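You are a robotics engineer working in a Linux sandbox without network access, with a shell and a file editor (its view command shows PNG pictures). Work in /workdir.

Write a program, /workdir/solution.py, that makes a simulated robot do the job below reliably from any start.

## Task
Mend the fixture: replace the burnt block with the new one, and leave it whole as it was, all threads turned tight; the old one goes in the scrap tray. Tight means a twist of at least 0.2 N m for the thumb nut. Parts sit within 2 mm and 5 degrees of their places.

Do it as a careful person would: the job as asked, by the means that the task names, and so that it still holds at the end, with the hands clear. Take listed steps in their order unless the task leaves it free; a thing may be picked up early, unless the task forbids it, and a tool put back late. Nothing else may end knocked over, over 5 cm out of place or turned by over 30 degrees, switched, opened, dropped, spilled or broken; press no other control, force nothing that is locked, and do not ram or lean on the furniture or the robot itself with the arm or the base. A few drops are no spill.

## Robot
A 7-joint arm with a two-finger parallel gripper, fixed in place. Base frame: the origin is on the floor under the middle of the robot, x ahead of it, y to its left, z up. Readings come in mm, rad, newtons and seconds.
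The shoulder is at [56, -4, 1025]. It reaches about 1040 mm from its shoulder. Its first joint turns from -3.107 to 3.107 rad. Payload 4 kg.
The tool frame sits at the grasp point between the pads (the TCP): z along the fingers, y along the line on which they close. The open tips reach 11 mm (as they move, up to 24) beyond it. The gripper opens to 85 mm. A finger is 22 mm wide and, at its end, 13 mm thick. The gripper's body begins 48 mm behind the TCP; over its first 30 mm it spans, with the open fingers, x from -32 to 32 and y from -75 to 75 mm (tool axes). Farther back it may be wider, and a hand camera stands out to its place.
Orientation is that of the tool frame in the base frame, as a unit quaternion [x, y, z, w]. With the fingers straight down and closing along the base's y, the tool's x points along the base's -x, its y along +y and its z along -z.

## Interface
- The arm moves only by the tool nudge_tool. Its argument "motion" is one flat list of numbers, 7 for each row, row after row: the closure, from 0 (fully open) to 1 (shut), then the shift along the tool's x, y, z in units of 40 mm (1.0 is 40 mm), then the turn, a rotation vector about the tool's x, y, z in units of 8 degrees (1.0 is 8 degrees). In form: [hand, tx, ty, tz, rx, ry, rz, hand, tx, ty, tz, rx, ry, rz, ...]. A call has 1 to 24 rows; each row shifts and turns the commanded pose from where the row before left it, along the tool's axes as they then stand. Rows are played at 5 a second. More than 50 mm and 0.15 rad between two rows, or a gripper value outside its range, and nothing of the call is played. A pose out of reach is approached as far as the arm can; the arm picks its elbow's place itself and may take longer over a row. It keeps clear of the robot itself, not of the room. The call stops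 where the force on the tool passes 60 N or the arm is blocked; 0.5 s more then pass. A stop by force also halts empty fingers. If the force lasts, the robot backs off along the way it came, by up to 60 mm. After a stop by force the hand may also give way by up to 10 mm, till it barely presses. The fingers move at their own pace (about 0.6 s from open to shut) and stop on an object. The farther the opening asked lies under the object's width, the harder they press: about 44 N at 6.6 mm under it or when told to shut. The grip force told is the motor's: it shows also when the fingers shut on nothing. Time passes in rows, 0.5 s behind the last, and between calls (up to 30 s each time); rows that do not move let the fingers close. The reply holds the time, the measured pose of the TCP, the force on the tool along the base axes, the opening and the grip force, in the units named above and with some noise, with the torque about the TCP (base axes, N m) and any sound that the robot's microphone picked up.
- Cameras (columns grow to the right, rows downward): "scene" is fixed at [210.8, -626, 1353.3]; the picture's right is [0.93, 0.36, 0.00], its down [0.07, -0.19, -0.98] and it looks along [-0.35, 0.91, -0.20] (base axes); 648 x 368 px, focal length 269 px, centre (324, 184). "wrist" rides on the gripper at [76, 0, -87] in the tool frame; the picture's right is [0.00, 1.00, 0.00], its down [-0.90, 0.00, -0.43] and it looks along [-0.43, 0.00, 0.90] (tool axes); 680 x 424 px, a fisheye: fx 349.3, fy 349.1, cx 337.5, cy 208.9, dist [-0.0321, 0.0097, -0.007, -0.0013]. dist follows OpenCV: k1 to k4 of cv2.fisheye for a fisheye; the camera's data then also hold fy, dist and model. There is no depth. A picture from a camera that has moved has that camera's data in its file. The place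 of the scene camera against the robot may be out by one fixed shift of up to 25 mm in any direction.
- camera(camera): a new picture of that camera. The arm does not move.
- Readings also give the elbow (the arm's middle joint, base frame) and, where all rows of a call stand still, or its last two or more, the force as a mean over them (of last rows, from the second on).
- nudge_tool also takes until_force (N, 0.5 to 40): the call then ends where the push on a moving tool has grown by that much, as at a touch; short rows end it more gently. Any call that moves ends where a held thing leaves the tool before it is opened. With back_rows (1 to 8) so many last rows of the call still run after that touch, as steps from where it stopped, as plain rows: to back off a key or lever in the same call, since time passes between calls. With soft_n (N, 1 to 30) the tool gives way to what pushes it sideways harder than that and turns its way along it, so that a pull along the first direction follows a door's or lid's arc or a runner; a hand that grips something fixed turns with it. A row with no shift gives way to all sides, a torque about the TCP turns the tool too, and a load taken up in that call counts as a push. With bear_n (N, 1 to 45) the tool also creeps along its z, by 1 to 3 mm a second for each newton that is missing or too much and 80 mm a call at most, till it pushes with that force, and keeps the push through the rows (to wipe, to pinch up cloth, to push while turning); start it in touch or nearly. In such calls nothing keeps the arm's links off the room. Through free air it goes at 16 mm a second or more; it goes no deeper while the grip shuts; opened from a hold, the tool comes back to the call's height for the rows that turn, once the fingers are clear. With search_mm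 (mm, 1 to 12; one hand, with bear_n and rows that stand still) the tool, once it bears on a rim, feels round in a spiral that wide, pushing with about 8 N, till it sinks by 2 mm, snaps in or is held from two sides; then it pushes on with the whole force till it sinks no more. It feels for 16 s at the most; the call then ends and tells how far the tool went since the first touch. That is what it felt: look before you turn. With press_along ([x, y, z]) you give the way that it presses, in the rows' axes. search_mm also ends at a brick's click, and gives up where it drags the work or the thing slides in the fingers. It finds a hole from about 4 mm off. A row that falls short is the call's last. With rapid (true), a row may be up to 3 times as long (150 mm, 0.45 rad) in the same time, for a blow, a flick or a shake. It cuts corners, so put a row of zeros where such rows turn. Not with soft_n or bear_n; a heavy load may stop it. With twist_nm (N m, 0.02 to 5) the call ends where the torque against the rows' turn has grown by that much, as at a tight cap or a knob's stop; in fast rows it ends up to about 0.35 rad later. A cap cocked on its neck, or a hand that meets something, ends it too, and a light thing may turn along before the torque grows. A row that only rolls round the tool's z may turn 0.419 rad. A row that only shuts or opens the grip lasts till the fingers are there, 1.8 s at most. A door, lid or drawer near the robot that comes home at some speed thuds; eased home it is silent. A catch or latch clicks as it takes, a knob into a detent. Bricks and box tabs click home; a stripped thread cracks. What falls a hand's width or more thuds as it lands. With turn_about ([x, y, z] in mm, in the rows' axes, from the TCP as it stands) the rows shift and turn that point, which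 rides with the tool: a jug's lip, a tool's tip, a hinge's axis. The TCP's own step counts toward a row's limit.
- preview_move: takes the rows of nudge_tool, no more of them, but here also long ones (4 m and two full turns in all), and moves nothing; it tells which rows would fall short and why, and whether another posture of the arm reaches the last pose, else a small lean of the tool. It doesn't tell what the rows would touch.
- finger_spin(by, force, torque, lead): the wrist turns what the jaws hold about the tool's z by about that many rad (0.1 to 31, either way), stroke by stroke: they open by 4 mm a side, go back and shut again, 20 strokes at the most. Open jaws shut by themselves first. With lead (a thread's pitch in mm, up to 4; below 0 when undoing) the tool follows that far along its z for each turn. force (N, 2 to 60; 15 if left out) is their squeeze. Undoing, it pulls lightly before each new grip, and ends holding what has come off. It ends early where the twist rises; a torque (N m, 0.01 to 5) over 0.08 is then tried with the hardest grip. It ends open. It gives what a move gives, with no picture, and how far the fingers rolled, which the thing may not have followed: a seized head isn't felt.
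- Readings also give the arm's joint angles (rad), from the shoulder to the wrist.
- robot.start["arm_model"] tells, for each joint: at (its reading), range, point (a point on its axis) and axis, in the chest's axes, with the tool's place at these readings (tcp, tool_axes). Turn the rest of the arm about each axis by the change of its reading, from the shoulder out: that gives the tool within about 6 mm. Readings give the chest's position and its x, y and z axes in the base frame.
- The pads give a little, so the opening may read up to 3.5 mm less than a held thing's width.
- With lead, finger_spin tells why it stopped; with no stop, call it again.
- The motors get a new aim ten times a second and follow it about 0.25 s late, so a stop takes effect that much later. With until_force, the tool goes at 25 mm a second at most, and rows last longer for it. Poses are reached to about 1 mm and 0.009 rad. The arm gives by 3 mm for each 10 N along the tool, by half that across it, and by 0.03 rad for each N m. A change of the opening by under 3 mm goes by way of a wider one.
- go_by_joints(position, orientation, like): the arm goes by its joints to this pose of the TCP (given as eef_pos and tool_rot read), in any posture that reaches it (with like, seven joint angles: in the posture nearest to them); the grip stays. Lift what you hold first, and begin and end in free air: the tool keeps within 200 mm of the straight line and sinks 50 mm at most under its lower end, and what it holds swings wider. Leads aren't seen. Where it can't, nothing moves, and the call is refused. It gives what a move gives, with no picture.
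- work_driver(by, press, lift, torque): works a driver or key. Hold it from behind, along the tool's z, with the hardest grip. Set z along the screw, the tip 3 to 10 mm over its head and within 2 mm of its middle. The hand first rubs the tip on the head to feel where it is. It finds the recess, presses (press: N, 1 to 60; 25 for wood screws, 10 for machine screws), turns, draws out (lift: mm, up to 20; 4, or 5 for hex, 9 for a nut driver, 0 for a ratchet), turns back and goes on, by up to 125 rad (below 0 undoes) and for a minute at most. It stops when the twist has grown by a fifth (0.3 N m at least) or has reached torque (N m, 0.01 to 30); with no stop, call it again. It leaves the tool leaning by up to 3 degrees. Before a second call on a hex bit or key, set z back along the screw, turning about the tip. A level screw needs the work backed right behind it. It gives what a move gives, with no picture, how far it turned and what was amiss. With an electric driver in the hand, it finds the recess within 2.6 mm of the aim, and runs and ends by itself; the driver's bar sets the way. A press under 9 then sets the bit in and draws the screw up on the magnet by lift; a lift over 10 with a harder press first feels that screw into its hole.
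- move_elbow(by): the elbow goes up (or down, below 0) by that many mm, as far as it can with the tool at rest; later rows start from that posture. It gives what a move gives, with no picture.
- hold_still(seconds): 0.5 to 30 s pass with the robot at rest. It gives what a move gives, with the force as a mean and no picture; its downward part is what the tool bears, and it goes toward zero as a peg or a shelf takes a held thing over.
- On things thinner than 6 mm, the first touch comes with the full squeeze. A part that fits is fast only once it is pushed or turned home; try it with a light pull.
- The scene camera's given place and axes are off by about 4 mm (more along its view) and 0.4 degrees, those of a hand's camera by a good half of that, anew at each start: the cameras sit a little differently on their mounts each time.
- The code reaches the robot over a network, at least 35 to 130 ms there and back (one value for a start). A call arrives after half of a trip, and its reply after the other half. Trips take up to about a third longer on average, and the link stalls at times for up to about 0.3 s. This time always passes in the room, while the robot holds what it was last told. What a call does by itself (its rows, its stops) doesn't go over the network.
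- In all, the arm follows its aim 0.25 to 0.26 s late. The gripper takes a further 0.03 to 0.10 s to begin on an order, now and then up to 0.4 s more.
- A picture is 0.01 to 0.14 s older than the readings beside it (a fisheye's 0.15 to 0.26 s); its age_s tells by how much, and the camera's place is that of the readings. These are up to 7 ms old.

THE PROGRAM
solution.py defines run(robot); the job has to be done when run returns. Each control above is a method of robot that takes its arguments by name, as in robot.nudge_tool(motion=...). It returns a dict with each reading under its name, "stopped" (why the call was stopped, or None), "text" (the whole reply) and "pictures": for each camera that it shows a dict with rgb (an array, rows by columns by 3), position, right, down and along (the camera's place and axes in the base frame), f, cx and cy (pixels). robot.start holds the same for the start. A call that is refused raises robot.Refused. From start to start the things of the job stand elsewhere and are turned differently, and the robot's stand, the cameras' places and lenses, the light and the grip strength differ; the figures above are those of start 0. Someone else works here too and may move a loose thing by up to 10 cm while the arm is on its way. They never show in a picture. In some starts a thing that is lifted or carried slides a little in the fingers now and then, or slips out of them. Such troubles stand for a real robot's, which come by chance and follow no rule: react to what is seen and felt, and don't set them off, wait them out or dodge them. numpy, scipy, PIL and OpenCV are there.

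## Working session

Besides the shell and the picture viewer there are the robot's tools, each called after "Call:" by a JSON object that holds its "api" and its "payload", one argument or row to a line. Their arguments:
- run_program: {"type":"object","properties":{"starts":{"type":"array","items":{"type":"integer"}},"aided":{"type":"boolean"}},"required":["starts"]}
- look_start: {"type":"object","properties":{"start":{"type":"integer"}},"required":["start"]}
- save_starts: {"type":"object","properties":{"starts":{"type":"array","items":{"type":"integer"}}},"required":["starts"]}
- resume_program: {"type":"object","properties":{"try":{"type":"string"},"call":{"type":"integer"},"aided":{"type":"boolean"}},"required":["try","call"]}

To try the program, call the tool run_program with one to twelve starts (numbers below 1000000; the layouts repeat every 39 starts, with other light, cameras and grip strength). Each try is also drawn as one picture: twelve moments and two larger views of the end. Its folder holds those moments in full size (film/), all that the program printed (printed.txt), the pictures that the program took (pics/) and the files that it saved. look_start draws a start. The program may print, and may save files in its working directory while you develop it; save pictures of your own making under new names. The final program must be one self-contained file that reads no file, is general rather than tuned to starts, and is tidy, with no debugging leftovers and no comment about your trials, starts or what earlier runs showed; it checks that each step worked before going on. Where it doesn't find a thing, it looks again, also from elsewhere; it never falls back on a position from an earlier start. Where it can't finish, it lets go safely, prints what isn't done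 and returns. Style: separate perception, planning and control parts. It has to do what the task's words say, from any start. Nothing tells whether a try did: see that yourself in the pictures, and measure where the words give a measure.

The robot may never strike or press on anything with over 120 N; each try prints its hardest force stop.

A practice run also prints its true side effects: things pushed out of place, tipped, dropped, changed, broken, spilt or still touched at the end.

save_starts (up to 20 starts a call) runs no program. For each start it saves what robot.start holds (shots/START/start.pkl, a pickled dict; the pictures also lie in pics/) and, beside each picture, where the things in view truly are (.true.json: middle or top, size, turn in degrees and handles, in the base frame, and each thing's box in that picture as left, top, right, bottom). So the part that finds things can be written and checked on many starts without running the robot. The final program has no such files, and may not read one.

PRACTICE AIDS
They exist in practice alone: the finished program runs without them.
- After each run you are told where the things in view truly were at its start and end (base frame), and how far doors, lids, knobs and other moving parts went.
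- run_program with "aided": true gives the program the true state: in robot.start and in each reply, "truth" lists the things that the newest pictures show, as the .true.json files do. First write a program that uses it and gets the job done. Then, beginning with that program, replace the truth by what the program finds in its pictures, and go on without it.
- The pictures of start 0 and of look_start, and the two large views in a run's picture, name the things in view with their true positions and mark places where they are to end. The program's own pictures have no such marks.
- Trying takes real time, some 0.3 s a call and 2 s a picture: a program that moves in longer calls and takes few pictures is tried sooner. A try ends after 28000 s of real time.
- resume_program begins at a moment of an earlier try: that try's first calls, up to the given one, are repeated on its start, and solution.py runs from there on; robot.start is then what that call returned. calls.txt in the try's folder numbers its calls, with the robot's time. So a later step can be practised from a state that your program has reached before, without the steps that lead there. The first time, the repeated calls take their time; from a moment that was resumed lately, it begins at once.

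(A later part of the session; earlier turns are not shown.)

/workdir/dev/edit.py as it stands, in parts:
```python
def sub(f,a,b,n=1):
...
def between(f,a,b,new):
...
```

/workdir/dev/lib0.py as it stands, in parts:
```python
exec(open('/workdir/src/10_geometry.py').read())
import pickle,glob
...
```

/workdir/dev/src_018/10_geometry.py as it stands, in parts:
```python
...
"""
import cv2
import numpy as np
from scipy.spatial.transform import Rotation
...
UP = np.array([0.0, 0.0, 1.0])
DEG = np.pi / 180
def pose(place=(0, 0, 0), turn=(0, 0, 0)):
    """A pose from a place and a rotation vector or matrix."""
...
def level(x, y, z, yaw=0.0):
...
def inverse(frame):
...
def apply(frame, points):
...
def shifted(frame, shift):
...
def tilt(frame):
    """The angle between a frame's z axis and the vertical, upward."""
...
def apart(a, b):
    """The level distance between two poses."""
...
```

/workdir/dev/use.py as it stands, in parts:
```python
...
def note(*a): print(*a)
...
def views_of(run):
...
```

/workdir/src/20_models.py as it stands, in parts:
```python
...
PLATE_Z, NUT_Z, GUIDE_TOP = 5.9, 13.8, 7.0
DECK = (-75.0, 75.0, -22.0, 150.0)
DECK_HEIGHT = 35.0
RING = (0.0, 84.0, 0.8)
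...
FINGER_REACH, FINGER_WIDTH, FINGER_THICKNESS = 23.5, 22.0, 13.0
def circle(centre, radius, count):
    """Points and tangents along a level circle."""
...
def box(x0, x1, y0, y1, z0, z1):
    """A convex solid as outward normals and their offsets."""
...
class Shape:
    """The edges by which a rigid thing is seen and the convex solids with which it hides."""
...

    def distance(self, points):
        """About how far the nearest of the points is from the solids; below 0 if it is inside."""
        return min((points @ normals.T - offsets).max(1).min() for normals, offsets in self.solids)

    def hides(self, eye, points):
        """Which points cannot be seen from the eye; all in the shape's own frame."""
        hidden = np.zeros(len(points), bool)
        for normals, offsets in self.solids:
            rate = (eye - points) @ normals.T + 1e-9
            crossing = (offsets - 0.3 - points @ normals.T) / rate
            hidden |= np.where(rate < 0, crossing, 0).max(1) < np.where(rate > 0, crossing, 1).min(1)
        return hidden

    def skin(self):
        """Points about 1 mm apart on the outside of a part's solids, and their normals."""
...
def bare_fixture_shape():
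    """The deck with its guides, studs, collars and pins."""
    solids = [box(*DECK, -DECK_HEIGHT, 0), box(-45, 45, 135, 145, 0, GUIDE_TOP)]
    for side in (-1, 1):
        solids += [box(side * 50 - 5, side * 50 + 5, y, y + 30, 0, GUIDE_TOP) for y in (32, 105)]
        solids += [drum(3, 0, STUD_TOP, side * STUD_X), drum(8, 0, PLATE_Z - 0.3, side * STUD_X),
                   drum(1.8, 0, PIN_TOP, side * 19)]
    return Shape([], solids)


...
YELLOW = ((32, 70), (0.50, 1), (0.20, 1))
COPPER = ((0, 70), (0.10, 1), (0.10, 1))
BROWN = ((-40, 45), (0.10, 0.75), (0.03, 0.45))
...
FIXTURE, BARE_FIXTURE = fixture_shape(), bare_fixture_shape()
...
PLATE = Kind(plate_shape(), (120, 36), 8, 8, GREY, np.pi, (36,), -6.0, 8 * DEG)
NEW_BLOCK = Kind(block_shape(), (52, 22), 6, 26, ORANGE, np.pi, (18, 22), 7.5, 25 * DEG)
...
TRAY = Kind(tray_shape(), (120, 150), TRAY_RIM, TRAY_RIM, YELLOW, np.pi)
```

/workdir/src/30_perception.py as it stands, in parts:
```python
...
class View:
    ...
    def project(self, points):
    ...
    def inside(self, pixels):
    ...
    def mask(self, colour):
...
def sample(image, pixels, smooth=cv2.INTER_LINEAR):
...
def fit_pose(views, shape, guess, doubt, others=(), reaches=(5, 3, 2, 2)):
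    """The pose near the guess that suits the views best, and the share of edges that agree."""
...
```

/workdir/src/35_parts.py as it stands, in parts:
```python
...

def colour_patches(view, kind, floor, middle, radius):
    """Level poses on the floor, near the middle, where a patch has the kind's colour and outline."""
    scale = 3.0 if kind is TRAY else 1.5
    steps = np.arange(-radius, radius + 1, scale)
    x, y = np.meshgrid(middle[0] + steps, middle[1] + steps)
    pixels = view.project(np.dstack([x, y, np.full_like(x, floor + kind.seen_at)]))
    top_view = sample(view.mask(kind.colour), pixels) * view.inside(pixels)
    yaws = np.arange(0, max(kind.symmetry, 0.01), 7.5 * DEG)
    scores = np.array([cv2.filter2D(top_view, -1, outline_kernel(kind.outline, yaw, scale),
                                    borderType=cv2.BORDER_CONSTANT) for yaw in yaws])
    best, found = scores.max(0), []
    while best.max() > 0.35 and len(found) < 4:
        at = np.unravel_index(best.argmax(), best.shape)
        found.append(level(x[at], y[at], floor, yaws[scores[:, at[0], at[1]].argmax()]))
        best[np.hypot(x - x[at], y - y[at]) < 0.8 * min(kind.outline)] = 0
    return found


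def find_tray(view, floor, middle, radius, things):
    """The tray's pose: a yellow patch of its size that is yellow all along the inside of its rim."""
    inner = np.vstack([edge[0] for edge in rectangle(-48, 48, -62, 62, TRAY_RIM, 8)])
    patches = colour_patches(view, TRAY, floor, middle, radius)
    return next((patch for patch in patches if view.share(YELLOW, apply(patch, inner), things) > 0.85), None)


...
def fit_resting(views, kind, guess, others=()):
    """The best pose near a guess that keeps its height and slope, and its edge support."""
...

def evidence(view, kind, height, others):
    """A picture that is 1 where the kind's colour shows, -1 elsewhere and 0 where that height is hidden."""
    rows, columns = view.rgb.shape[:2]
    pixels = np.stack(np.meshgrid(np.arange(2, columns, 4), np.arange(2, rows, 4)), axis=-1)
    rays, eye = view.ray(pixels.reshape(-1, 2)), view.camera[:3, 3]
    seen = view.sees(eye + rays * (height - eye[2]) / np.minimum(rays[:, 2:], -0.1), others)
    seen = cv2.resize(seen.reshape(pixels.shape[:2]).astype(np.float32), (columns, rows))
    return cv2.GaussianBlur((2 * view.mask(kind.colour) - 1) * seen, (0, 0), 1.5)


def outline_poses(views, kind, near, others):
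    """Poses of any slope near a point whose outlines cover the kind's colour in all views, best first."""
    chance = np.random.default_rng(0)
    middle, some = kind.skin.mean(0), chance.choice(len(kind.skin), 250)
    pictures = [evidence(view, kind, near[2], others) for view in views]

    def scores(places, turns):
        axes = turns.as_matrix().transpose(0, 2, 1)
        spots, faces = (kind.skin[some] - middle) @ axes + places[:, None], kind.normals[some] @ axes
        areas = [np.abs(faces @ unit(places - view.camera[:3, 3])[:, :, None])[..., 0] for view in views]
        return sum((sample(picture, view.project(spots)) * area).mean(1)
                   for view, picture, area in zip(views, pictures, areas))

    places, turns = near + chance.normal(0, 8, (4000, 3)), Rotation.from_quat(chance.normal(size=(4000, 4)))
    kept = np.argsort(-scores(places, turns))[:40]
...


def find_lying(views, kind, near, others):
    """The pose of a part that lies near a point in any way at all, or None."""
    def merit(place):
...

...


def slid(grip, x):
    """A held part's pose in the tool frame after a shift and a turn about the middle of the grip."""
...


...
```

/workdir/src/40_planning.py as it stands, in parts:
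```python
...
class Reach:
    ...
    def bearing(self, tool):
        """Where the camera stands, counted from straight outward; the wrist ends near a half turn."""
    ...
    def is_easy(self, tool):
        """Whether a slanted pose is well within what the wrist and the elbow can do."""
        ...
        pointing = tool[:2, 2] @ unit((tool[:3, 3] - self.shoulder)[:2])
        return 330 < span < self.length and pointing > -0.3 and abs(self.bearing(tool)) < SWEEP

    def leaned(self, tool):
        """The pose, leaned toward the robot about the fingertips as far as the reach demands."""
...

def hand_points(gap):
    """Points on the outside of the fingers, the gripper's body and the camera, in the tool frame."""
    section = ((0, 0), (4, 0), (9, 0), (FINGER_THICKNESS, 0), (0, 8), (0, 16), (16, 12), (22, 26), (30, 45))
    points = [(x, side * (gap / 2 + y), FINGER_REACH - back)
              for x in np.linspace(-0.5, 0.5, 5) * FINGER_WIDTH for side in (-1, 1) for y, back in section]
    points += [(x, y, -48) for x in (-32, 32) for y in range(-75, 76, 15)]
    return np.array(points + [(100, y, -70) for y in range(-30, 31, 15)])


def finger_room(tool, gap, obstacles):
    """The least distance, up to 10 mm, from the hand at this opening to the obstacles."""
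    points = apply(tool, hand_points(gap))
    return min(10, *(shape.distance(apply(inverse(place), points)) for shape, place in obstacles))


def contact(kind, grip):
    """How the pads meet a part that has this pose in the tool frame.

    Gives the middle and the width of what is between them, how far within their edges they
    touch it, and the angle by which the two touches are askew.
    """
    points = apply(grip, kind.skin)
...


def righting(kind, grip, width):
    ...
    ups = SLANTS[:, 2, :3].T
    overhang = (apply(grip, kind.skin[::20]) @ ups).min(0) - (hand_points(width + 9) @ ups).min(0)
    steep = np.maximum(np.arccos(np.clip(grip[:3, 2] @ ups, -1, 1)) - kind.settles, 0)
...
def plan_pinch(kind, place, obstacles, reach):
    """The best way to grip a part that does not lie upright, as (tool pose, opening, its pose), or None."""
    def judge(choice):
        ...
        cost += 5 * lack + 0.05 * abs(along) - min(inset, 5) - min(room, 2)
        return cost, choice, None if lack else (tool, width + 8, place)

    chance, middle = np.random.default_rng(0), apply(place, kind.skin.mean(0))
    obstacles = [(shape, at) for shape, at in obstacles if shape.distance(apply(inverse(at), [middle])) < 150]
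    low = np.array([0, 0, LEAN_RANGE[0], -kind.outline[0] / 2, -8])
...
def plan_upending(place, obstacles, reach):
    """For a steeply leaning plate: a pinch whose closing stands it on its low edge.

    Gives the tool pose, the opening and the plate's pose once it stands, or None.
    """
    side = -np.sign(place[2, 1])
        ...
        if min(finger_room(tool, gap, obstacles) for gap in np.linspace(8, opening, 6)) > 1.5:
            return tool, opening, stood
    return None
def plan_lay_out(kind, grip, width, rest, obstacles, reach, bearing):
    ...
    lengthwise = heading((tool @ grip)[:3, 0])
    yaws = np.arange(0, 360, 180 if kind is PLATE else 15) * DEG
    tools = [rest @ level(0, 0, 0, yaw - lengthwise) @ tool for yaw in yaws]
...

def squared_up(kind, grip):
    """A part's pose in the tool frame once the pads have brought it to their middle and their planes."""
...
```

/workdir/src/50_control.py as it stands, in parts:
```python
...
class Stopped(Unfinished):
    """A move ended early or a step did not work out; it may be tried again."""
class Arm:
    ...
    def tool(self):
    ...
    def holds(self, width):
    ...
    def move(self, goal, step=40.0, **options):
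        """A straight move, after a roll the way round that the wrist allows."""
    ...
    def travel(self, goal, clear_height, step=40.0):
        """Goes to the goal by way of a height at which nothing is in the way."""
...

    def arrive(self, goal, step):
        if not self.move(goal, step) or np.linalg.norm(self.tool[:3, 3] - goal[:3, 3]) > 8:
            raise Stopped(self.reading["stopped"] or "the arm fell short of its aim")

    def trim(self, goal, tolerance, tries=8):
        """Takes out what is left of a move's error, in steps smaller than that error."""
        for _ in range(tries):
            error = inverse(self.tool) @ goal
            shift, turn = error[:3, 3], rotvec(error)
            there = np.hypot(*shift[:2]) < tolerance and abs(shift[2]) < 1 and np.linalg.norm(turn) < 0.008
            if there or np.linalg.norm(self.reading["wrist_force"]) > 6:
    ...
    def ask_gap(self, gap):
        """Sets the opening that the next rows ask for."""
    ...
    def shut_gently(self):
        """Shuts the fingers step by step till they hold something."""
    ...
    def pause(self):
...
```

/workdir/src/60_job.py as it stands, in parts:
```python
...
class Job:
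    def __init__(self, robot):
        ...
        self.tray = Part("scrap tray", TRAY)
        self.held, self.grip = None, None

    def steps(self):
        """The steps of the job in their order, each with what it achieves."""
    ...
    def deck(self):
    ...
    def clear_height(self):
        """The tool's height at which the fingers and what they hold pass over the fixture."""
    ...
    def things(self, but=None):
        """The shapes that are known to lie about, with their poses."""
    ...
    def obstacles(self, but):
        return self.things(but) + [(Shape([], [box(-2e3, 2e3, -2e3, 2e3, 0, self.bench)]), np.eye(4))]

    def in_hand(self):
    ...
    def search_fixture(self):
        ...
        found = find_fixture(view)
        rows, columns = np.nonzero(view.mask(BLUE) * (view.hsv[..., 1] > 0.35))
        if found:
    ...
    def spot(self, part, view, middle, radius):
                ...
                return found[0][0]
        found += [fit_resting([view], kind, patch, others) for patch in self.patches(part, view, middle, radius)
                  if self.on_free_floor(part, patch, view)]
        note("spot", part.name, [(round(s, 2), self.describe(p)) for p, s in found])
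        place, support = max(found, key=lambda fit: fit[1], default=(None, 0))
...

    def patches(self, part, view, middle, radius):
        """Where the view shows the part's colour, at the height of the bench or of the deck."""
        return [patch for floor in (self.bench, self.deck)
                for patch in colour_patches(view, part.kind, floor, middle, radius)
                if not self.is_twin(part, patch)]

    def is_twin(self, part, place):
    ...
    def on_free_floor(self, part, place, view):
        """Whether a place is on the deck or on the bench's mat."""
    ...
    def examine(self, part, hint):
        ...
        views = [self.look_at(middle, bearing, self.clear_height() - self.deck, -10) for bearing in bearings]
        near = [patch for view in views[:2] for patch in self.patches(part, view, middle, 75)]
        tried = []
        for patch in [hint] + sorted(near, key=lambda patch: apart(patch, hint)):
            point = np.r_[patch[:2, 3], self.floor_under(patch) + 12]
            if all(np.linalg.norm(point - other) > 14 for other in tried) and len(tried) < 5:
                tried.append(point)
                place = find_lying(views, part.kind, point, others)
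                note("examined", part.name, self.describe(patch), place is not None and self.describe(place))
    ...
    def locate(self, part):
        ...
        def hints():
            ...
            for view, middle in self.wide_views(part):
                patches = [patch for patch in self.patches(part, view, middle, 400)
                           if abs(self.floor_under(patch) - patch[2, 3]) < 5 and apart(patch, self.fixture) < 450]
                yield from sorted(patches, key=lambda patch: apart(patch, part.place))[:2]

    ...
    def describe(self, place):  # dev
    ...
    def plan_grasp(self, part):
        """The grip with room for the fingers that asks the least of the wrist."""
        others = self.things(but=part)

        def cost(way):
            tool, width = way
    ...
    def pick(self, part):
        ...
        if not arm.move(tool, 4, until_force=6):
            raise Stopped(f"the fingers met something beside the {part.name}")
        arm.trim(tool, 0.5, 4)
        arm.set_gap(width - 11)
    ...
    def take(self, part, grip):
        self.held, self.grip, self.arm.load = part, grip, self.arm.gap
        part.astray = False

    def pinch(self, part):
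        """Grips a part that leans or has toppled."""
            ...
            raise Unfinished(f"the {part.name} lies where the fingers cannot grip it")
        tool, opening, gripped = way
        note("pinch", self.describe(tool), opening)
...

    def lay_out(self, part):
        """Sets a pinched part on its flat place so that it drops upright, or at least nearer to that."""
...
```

```bash
cd /workdir; cat > /tmp/e.py <<'E'
exec(open('/workdir/dev/edit.py').read())
M='20_models.py'; C='50_control.py'; J='60_job.py'; P='40_planning.py'; Q='35_parts.py'
between(M,'    def distance(self','    def hides','''    def distances(self, points):
        """About how far each point is from the solids; below 0 inside."""
        return np.min([(points @ normals.T - offsets).max(1) for normals, offsets in self.solids], axis=0)

''')
sub(M,'''"""The deck with its guides, studs, collars and pins."""
    solids = [box(*DECK, -DECK_HEIGHT, 0), box(-45, 45, 135, 145, 0, GUIDE_TOP)]''','''"""The deck with its foot, guides, studs, collars and pins."""
    solids = [box(*DECK, -DECK_HEIGHT, 0), box(-91, 91, -5, 133, -DECK_HEIGHT, 4 - DECK_HEIGHT),
              box(-45, 45, 135, 145, 0, GUIDE_TOP)]''')
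sub(M,'''COPPER = ''','''LEMON = ((39, 70), (0.50, 1), (0.05, 1))
COPPER = ''')
between(P,'def hand_points','def contact(','''def hand_points(gap):
    """Points along the outside of the hand in the tool frame, and how much room each needs round it."""
    section = ((0, 0), (4, 0), (9, 0), (FINGER_THICKNESS, 0), (0, 8), (0, 16), (16, 12), (22, 26))
    fingers = [(x, side * (gap / 2 + y), FINGER_REACH - back)
               for x in np.linspace(-0.5, 0.5, 5) * FINGER_WIDTH for side in (-1, 1) for y, back in section]
    body = [(x, side * (gap / 2 + y), FINGER_REACH - back)
            for x in (-11, 0, 11) for side in (-1, 1) for y, back in ((10, 42), (26, 42), (18, 56), (34, 56))]
    body += [(x, y, z) for x in (-30, 30) for y in range(-70, 71, 14) for z in (-52, -66, -80)]
    body += [(100, y, -75) for y in range(-28, 29, 14)]
    points = np.vstack([fingers, body, *(circle((0, 0, z), 48, 20)[0] for z in (-100, -120, -140))])
    return points, 6.0 * (np.arange(len(points)) >= len(fingers))


def finger_room(tool, gap, obstacles):
    """The least distance, up to 10 mm, from the hand at this opening to the obstacles."""
    points, margins = hand_points(gap)
    rooms = [(shape.distances(apply(inverse(place) @ tool, points)) - margins).min() for shape, place in obstacles]
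    return min(10, *rooms)


''')
sub(P,'(hand_points(width + 9) @ ups)','(hand_points(width + 9)[0] @ ups)')
sub(P,'shape.distance(apply(inverse(at), [middle])) < 150','shape.distances(apply(inverse(at), [middle])) < 150')
sub(P,'''    """The best way to grip a part that does not lie upright, as (tool pose, opening, its pose), or None."""''','''    """The best Pinch for a part that does not lie upright, or None."""''')
sub(P,'(tool, width + 8, place)','Pinch(tool, width + 8, width, place)')
sub(P,'''    """For a steeply leaning plate: a pinch whose closing stands it on its low edge.

    Gives the tool pose, the opening and the plate's pose once it stands, or None.
    """''','''    """For a steeply leaning plate: a Pinch whose closing stands it on its low edge, or None."""''')
sub(P,'return tool, opening, stood','return Pinch(tool, opening, PLATE.top, stood)')
sub(P,'''def contact(kind, grip):''','''Pinch = namedtuple("Pinch", "tool opening width gripped_place")


def contact(kind, grip):''')
sub('10_geometry.py','import cv2\n','from collections import namedtuple\n\nimport cv2\n')
between(P,'    yaws = np.arange(0, 360, 180','def squared_up','''    spots = [rest] if kind is not NEW_BLOCK else [shifted(rest, shift) for shift in circle((0, 0, 0), 15, 6)[0]]
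    tools = [spot @ level(0, 0, 0, yaw * DEG - lengthwise) @ tool
             for spot in spots for yaw in range(0, 360, 180 if kind is PLATE else 15)]
    return max(tools, key=lambda way: 20 * reach.is_easy(way) - 0.5 * abs(reach.bearing(way) - bearing)
               + finger_room(shifted(way, 6 * UP), width + 9, obstacles))


''')
sub(P,'return 330 < span < self.length and','return 330 < span < self.length - 5 and')
# perception
sub(Q,'''def colour_patches(view, kind, floor, middle, radius):
    """Level poses on the floor, near the middle, where a patch has the kind's colour and outline."""''','''def colour_patches(view, mask, kind, floor, middle, radius):
    """Level poses on the floor, near the middle, where the mask has a patch of the kind's outline."""''')
sub(Q,'sample(view.mask(kind.colour), pixels) * view.inside(pixels)','sample(mask, pixels) * view.inside(pixels)')
sub(Q,'colour_patches(view, TRAY, floor','colour_patches(view, view.mask(YELLOW), TRAY, floor')
between(Q,'def evidence(view','    rows, columns','''def likeness(view, kind, fixture):
    """A mask of the kind's colour, lit or shaded, without the tray and at half strength on the ring."""
    hue, saturation, (_, brightest) = kind.colour
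    outline = view.project(apply(fixture, circle(RING, 23, 24)[0]))
    ring = cv2.fillConvexPoly(np.ones(view.rgb.shape[:2], np.float32), np.int32(outline.round()), 0.5)
    return view.mask((hue, saturation, (0.05, brightest))) * (1 - view.mask(LEMON)) * ring


def evidence(view, mask, height, others):
    """A picture that is 1 on the mask, -1 off it and 0 where that height is hidden."""
''')
sub(Q,'(2 * view.mask(kind.colour) - 1) * seen','(2 * mask - 1) * seen')
sub(Q,'''def outline_poses(views, kind, near, others):
    """Poses of any slope near a point whose outlines cover the kind's colour in all views, best first."""''','''def outline_poses(views, masks, kind, near, others):
    """Poses of any slope near a point whose outlines cover the views' masks, best first."""''')
sub(Q,'[evidence(view, kind, near[2], others) for view in views]','[evidence(view, mask, near[2], others) for view, mask in zip(views, masks)]')
between(Q,'def find_lying(','def slid(','''def find_lying(views, masks, kind, near, others):
    """The pose of a part that lies near a point in any way at all, or None."""
    fits = [fit_pose(views, kind.shape, place, (2, 2, 2, 0.06, 0.06, 0.06), others)
            for place in outline_poses(views, masks, kind, near, others)[:6]]
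    place, support = max(fits, key=lambda fit: fit[1])
    cover = [sample(mask, view.project(apply(place, kind.skin[None, ::20]))).mean() for view, mask in zip(views, masks)]
    note("lying", outline_poses.marks[:6], [(round(s, 2), round(tilt(p) / DEG)) for p, s in fits], np.array(cover))
    if support < 0.5 or np.median(cover) < 0.55:
        return None
    return place @ pose((0, 0, kind.top), (np.pi, 0, 0)) if kind is PLATE and tilt(place) > np.pi / 2 else place


''')
# control
between(C,'    def arrive(self','    def trim','''    def arrive(self, goal, step):
        if not self.move(goal, step):
            raise Stopped(self.reading["stopped"] or "the aim is out of reach")
        for _ in range(3):
            if np.linalg.norm(self.tool[:3, 3] - goal[:3, 3]) < 8:
                return
            self.pause()
        raise Stopped("the arm fell short of its aim")

''')
# job
sub(J,'''        found += [fit_resting([view], kind, patch, others) for patch in self.patches(part, view, middle, radius)
                  if self.on_free_floor(part, patch, view)]
''','''        patches = self.patches(part, view, view.mask(kind.colour), middle, radius)
        found += [fit_resting([view], kind, patch, others) for patch in patches if self.on_free_floor(part, patch, view)]
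''')
sub(J,'''    def patches(self, part, view, middle, radius):
        """Where the view shows the part's colour, at the height of the bench or of the deck."""
        return [patch for floor in (self.bench, self.deck)
                for patch in colour_patches(view, part.kind, floor, middle, radius)
                if not self.is_twin(part, patch)]
''','''    def patches(self, part, view, mask, middle, radius):
        """Where the mask shows something like the part, at the height of the bench or of the deck."""
        return [patch for floor in (self.bench, self.deck)
                for patch in colour_patches(view, mask, part.kind, floor, middle, radius)
                if not self.is_twin(part, patch)]
''')
sub(J,'''        near = [patch for view in views[:2] for patch in self.patches(part, view, middle, 75)]
''','''        masks = [likeness(view, part.kind, self.fixture) for view in views]
        near = [patch for view, mask in zip(views, masks) for patch in self.patches(part, view, mask, middle, 90)
                if apart(patch, hint) < 50]
''')
sub(J,'len(tried) < 5','len(tried) < 4')
sub(J,'find_lying(views, part.kind, point, others)','find_lying(views, masks, part.kind, point, others)')
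sub(J,'''                patches = [patch for patch in self.patches(part, view, middle, 400)
''','''                patches = [patch for patch in self.patches(part, view, likeness(view, part.kind, self.fixture), middle, 400)
''')
sub(J,'apart(patch, part.place))[:2]','apart(patch, part.place))[:3]')
between(J,'        tool, opening, gripped = way','    def lay_out','''        note("pinch", self.describe(way.tool), way.opening)
        arm.ask_gap(way.opening)
        near = way.tool @ pose((0, 0, -20))
        arm.travel(self.reach.leaned(shifted(near, (self.clear_height() - near[2, 3]) * UP)), self.clear_height())
        if arm.move(near, 5, until_force=6):
            arm.trim(near, 0.5)
            arm.move(way.tool, 2, until_force=6)
        if np.linalg.norm(arm.tool[:3, 3] - way.tool[:3, 3]) > 3:
            raise self.bumped(part)
        arm.trim(way.tool, 0.4, 4)
        arm.shut_gently()
        note("pinched", self.describe(arm.tool), arm.gap, arm.reading["grip_force"], arm.reading["wrist_force"])
        if not arm.holds(way.width):
            raise Stopped(f"the {part.name} is not between the fingers")
        self.take(part, inverse(arm.tool) @ way.gripped_place)

    def bumped(self, part):
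        """Notes the fingertips' places as obstacles, so that the next grip is another one."""
        self.bumps += [self.arm.tool @ pose((0, side * (self.arm.gap / 2 + 7), FINGER_REACH)) for side in (-1, 1)]
        return Stopped(f"the fingers met something beside the {part.name}")

''')
sub(J,'''            raise Stopped(f"the fingers met something beside the {part.name}")
        arm.trim(tool, 0.5, 4)''','''            raise self.bumped(part)
        arm.trim(tool, 0.5, 4)''')
sub(J,'''        self.held, self.grip = None, None
''','''        self.held, self.grip = None, None
        self.bumps = []
''')
sub(J,'''        part.astray = False

    def pinch''','''        part.astray, self.bumps = False, []

    def pinch''')
sub(J,'''        return self.things(but) + [(Shape([], [box(-2e3, 2e3, -2e3, 2e3, 0, self.bench)]), np.eye(4))]
''','''        bench = Shape([], [box(-2000, 2000, -2000, 2000, 0, self.bench)])
        bump = Shape([], [box(-3, 3, -3, 3, 0, 3)])
        return self.things(but) + [(bench, np.eye(4))] + [(bump, place) for place in self.bumps]
''')
sub(J,'''        others = self.things(but=part)

        def cost(way):''','''        others = self.obstacles(part)

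        def cost(way):''')
E
python3 /tmp/e.py; cat > /tmp/v.py <<'E'
exec(open('/workdir/dev/use.py').read())
import time
def desc(F,p):
    l=inverse(F)@p; e=Rotation.from_matrix(l[:3,:3]).as_euler('xyz',degrees=True); return f"{l[:3,3]} {e}"
for run,k0,near in (('019_start47',133,(39,77,12)),('019_start47',133,(51,51,12)),('019_start71',120,(-100,41,-23)),('019_start71',101,(-100,41,-23)),('019_start55',96,(143,93,-23)),('019_start40',150,(39,57,12)),('019_start40',150,(-3,50,12))):
    F,V=views_of(run); vs=[V[k] for k in sorted(V) if k<=k0][-4:]
    t=time.time(); p=find_lying(vs,[likeness(v,NEW_BLOCK,F) for v in vs],NEW_BLOCK,apply(F,near),[(BARE_FIXTURE,F)]); print('  ',run,time.time()-t,p is not None and desc(F,p))
E
python3 /tmp/v.py
```

```text
lying [1.14 1.13 1.13 1.13 1.13 1.13] [(0.76, 98), (0.76, 98), (0.77, 98), (0.17, 74), (0.14, 76), (0.15, 76)] [0.88 0.91 0.6  0.78]
   019_start47 6.2830116748809814 [37.12 74.39 11.74] [-97.72   0.02  28.24]
lying [1.11 1.09 1.06 1.05 1.04 1.04] [(0.17, 81), (0.13, 116), (0.18, 100), (0.2, 47), (0.28, 89), (0.16, 83)] [0.72 0.8  0.81 0.66]
   019_start47 5.6678361892700195 False
lying [1.01 1.   1.   1.   1.   1.  ] [(0.82, 102), (0.34, 101), (0.34, 101), (0.29, 116), (0.29, 116), (0.3, 116)] [0.73 0.65 0.71 0.79]
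   019_start71 5.247836589813232 [-99.37  40.92 -21.19] [ 101.86    2.69 -141.46]
lying [1.02 1.01 1.   0.99 0.97 0.97] [(0.79, 102), (0.83, 102), (0.33, 100), (0.29, 116), (0.29, 117), (0.24, 105)] [0.74 0.61 0.7  0.82]
   019_start71 5.169758558273315 [-99.42  41.16 -21.54] [ 101.98    2.67 -141.32]
lying [1.33 1.29 1.28 1.27 1.26 1.26] [(0.73, 98), (0.73, 98), (0.73, 98), (0.69, 98), (0.4, 93), (0.72, 98)] [0.64 0.94 0.9  0.86]
   019_start55 5.691522836685181 [149.69  98.61 -22.86] [ 98.21   0.35 134.06]
lying [1.54 1.54 1.4  1.35 1.32 1.28] [(0.88, 138), (0.87, 138), (0.19, 109), (0.27, 113), (0.24, 10), (0.19, 97)] [0.93 0.94 0.97 0.81]
   019_start40 5.578855514526367 [-9.3  39.27 23.52] [167.28 -40.14  92.21]
lying [1.67 1.67 1.67 1.67 1.66 1.65] [(0.87, 138), (0.87, 138), (0.87, 138), (0.87, 138), (0.87, 138), (0.87, 138)] [0.96 0.96 0.96 0.84]
   019_start40 5.645782470703125 [-9.3  39.26 23.51] [-167.34   40.13  -87.77]
```

```bash
cd /workdir && ls && wc -l src/*.py && cat src/10_geometry.py src/20_models.py
```

```text
build.py
dev
dump.py
mont.py
pics
runs
sh.py
shots
shp.py
solution.py
src
start0
vis.py
   70 src/10_geometry.py
  181 src/20_models.py
  178 src/30_perception.py
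  134 src/35_parts.py
  195 src/40_planning.py
  152 src/50_control.py
  627 src/60_job.py
 1537 total
"""Mend the fixture: swap its burnt block for the new one and screw the clamp plate down again.

Lengths are in mm, angles in rad, poses are 4 x 4 matrices in the robot's base frame.
The parts of this file: geometry, models of the parts, perception, planning, control, the job.
"""
from collections import namedtuple

import cv2
import numpy as np
from scipy.spatial.transform import Rotation

# ----------------------------------------------------------------------------------------------
# Geometry
# ----------------------------------------------------------------------------------------------

UP = np.array([0.0, 0.0, 1.0])
DEG = np.pi / 180


def pose(place=(0, 0, 0), turn=(0, 0, 0)):
    """A pose from a place and a rotation vector or matrix."""
    turn = np.asarray(turn, float)
    result = np.eye(4)
    result[:3, :3] = turn if turn.ndim == 2 else Rotation.from_rotvec(turn).as_matrix()
    result[:3, 3] = place
    return result


def level(x, y, z, yaw=0.0):
    return pose((x, y, z), (0, 0, yaw))


def inverse(frame):
    return pose(-frame[:3, :3].T @ frame[:3, 3], frame[:3, :3].T)


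def apply(frame, points):
    return np.asarray(points, float) @ frame[:3, :3].T + frame[:3, 3]


def shifted(frame, shift):
    return pose(frame[:3, 3] + shift, frame[:3, :3])


def rotvec(matrix):
    return Rotation.from_matrix(matrix[:3, :3]).as_rotvec()


def heading(vector):
    return np.arctan2(vector[1], vector[0])


def tilt(frame):
    """The angle between a frame's z axis and the vertical, upward."""
    return np.arccos(np.clip(frame[2, 2], -1, 1))


def wrap(angle, period=2 * np.pi):
    return (angle + period / 2) % period - period / 2


def unit(vectors):
    return vectors / np.maximum(np.linalg.norm(vectors, axis=-1, keepdims=True), 1e-9)


def apart(a, b):
    """The level distance between two poses."""
    return np.hypot(*(a[:2, 3] - b[:2, 3]))


# ----------------------------------------------------------------------------------------------
# Models of the parts
#
# A loose part's frame lies in the middle of its underside, x along its length. The fixture's
# frame lies on its deck between the two studs, x along the plate, y toward the copper ring.
# ----------------------------------------------------------------------------------------------

STUD_X, STUD_TOP, PIN_TOP = 46.0, 26.0, 5.0
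PLATE_Z, NUT_Z, GUIDE_TOP = 5.9, 13.8, 7.0
DECK = (-75.0, 75.0, -22.0, 150.0)
DECK_HEIGHT = 35.0
RING = (0.0, 84.0, 0.8)
PITCH, THREAD_LENGTH = 1.0, 6.5
TRAY_FLOOR, TRAY_RIM = 4.0, 30.0
FINGER_REACH, FINGER_WIDTH, FINGER_THICKNESS = 23.5, 22.0, 13.0


def circle(centre, radius, count):
    """Points and tangents along a level circle."""
    angles = (np.arange(count) + 0.5) * 2 * np.pi / count
    spokes = np.column_stack([np.cos(angles), np.sin(angles), np.zeros(count)])
    return np.array(centre) + radius * spokes, np.cross(UP, spokes)


def line(start, end, spacing):
    """Points and tangents along a straight edge, without its corners."""
    start, way = np.array(start, float), np.subtract(end, start)
    count = max(2, int(np.linalg.norm(way) / spacing))
    return start + np.linspace(0, 1, count + 2)[1:-1, None] * way, np.tile(unit(way), (count, 1))


def rectangle(x0, x1, y0, y1, z, spacing):
    corners = [(x0, y0, z), (x1, y0, z), (x1, y1, z), (x0, y1, z)]
    return [line(corners[i - 1], corners[i], spacing) for i in range(4)]


def rim(radius, z, side):
    """A circle round the z axis that is an edge only on its near (1) or its far (-1) side."""
    points, tangents = circle((0, 0, z), radius, 48)
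    return points, tangents, side * np.cross(tangents, UP)


def box(x0, x1, y0, y1, z0, z1):
    """A convex solid as outward normals and their offsets."""
    return np.vstack([np.eye(3), -np.eye(3)]), np.array([x1, y1, z1, -x0, -y0, -z0], float)


def drum(radius, z0, z1, x=0.0):
    spokes = circle((0, 0, 0), 1.0, 16)[0]
    return np.vstack([spokes, UP, -UP]), np.r_[radius + x * spokes[:, 0], z1, -z0]


class Shape:
    """The edges by which a rigid thing is seen and the convex solids with which it hides."""

    def __init__(self, edges, solids):
        self.points = np.vstack([edge[0] for edge in edges] or [np.zeros((0, 3))])
        self.tangents = np.vstack([edge[1] for edge in edges] or [np.zeros((0, 3))])
        self.facing = np.vstack([edge[2] if len(edge) > 2 else 0 * edge[0] for edge in edges] or [np.zeros((0, 3))])
        self.solids = solids

    def distances(self, points):
        """About how far each point is from the solids; below 0 inside."""
        return np.min([(points @ normals.T - offsets).max(1) for normals, offsets in self.solids], axis=0)

    def hides(self, eye, points):
        """Which points cannot be seen from the eye; all in the shape's own frame."""
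        hidden = np.zeros(len(points), bool)
        for normals, offsets in self.solids:
            rate = (eye - points) @ normals.T + 1e-9
            crossing = (offsets - 0.3 - points @ normals.T) / rate
            hidden |= np.where(rate < 0, crossing, 0).max(1) < np.where(rate > 0, crossing, 1).min(1)
        return hidden

    def skin(self):
        """Points about 1 mm apart on the outside of a part's solids, and their normals."""
        grid = np.mgrid[-60:61, -18:19, 0:27].reshape(3, -1).T
        depth, outward = np.full(len(grid), np.inf), np.zeros(grid.shape)
        for normals, offsets in self.solids:
            heights = grid @ normals.T - offsets
            nearer = heights.max(1) < depth
            depth[nearer], outward[nearer] = heights.max(1)[nearer], normals[heights.argmax(1)[nearer]]
        outer = np.abs(depth + 0.4) < 0.5
        return (grid - depth[:, None] * outward)[outer], outward[outer]


def fixture_shape():
    """The fixture as it is met, with the plate and the nuts on."""
    edges = [circle(RING, 21.8, 40), circle(RING, 8.0, 20)]
    solids = [box(-60, 60, -18, 18, 0, NUT_Z - 0.3), box(-11, 11, -9, 9, 0, 23)]
    for side in (-1, 1):
        edges.append(circle((side * STUD_X, 0, NUT_Z + 16.8), 3.45, 16))
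        edges.append(line((-32, side * 17.9, NUT_Z - 0.1), (32, side * 17.9, NUT_Z - 0.1), 3))
        solids.append(drum(13.5, NUT_Z + 7, NUT_Z + 16.6, side * STUD_X))
        for y in (32.15, 105.15):
            edges += rectangle(side * 45.1, side * 54.85, y, y + 29.7, GUIDE_TOP, 3)
    return Shape(edges, solids)


def bare_fixture_shape():
    """The deck with its foot, guides, studs, collars and pins."""
    solids = [box(*DECK, -DECK_HEIGHT, 0), box(-91, 91, -5, 133, -DECK_HEIGHT, 4 - DECK_HEIGHT),
              box(-45, 45, 135, 145, 0, GUIDE_TOP)]
    for side in (-1, 1):
        solids += [box(side * 50 - 5, side * 50 + 5, y, y + 30, 0, GUIDE_TOP) for y in (32, 105)]
        solids += [drum(3, 0, STUD_TOP, side * STUD_X), drum(8, 0, PLATE_Z - 0.3, side * STUD_X),
                   drum(1.8, 0, PIN_TOP, side * 19)]
    return Shape([], solids)


def nut_shape():
    edges = [circle((0, 0, 16.9), 3.65, 32), rim(13.4, 16.9, 1), rim(13.85, 16.3, -1), rim(13.8, 8.2, 1),
             circle((0, 0, 0), 3.4, 16), circle((0, 0, 0), 7.5, 24)]
    return Shape(edges, [drum(13.2, 8.2, 16.3), drum(7.5, 0, 8.7)])


def plate_shape():
    edges = rectangle(-59.9, 59.9, -17.9, 17.9, 7.8, 3) + rectangle(-11.6, 11.6, -9.7, 9.7, 7.8, 2)
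    edges += rectangle(-59.9, 59.9, -17.9, 17.9, 0.1, 3)
    edges += [circle((side * STUD_X, 0, 7.8), 3.7, 20) for side in (-1, 1)]
    return Shape(edges, [box(-60, 60, -18, 18, 0, 7.8)])


def block_shape():
    edges = rectangle(-26, 26, -11, 11, 6, 2) + rectangle(-26, 26, -11, 11, 0, 2)
    for side in (-1, 1):
        edges += [circle((side * 19, 0, z), 2.45, 14) for z in (0, 6)]
        edges.append(line((side * 10.9, -7, 6), (side * 10.9, 7, 6), 2))
        points, tangents = line((side * 10.95, -7, 19), (side * 10.95, 7, 19), 2)
        edges.append((points, tangents, np.tile((-side, 0, 0), (len(points), 1))))
    return Shape(edges, [box(-26, 26, -11, 11, 0, 6), box(-11, 11, -9, 9, 5, 19.2)])


def tray_shape():
    walls = [box(x - 2, x + 2, -75, 75, 0, TRAY_RIM) for x in (-58, 58)]
    return Shape([], walls + [box(-60, 60, y - 2, y + 2, 0, TRAY_RIM) for y in (-73, 73)])


def hand_shape(gap):
    """The fingers with their links and the gripper's body, in the tool frame."""
    inner = gap / 2
    tip = FINGER_REACH - 12 * (gap / 85) ** 3
    solids = [box(-34, 34, -75, 75, -90, -46)]
    for y0, y1, x, z in ((inner - 1.5, inner + 15, 12.5, tip + 1), (inner + 3, inner + 45, 21, tip - 26)):
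        solids += [box(-x, x, y0, y1, -50, z), box(-x, x, -y1, -y0, -50, z)]
    return Shape([], solids)


class Kind:
    """How a kind of part looks and how it is gripped.

    outline: length and width as seen from above, at the height 'seen_at'; top: its height;
    colour: ranges of hue in degrees, saturation and value; symmetry: the turn about z after
    which it is the same; widths: what the fingers span across and along it; tips: how far over
    its underside the fingertips end; settles: the slope at which it may be let go.
    """

    def __init__(self, shape, outline, seen_at, top, colour, symmetry, widths=(), tips=0.0, settles=0.0):
        self.shape, self.outline, self.seen_at, self.top = shape, outline, seen_at, top
        self.colour, self.symmetry, self.widths, self.tips = colour, symmetry, widths, tips
        self.settles = settles
        self.skin, self.normals = shape.skin()


RED = ((-25, 13), (0.40, 1), (0.15, 1))
ORANGE = ((14, 46), (0.50, 1), (0.20, 1))
YELLOW = ((32, 70), (0.50, 1), (0.20, 1))
LEMON = ((39, 70), (0.50, 1), (0.05, 1))
COPPER = ((0, 70), (0.10, 1), (0.10, 1))
BROWN = ((-40, 45), (0.10, 0.75), (0.03, 0.45))
BLUE = ((203, 245), (0.22, 1), (0.12, 1))
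TEAL = ((130, 203), (0.15, 1), (0.10, 1))
GREY = ((-60, 300), (0, 0.24), (0.22, 1))

FIXTURE, BARE_FIXTURE = fixture_shape(), bare_fixture_shape()
NUT = Kind(nut_shape(), (25, 25), 13, 17, RED, 0, (27,), 3.5, 12 * DEG)
PLATE = Kind(plate_shape(), (120, 36), 8, 8, GREY, np.pi, (36,), -6.0, 8 * DEG)
NEW_BLOCK = Kind(block_shape(), (52, 22), 6, 26, ORANGE, np.pi, (18, 22), 7.5, 25 * DEG)
OLD_BLOCK = Kind(block_shape(), (52, 22), 6, 26, BROWN, np.pi, (18, 22), 7.5, np.pi)
TRAY = Kind(tray_shape(), (120, 150), TRAY_RIM, TRAY_RIM, YELLOW, np.pi)
```

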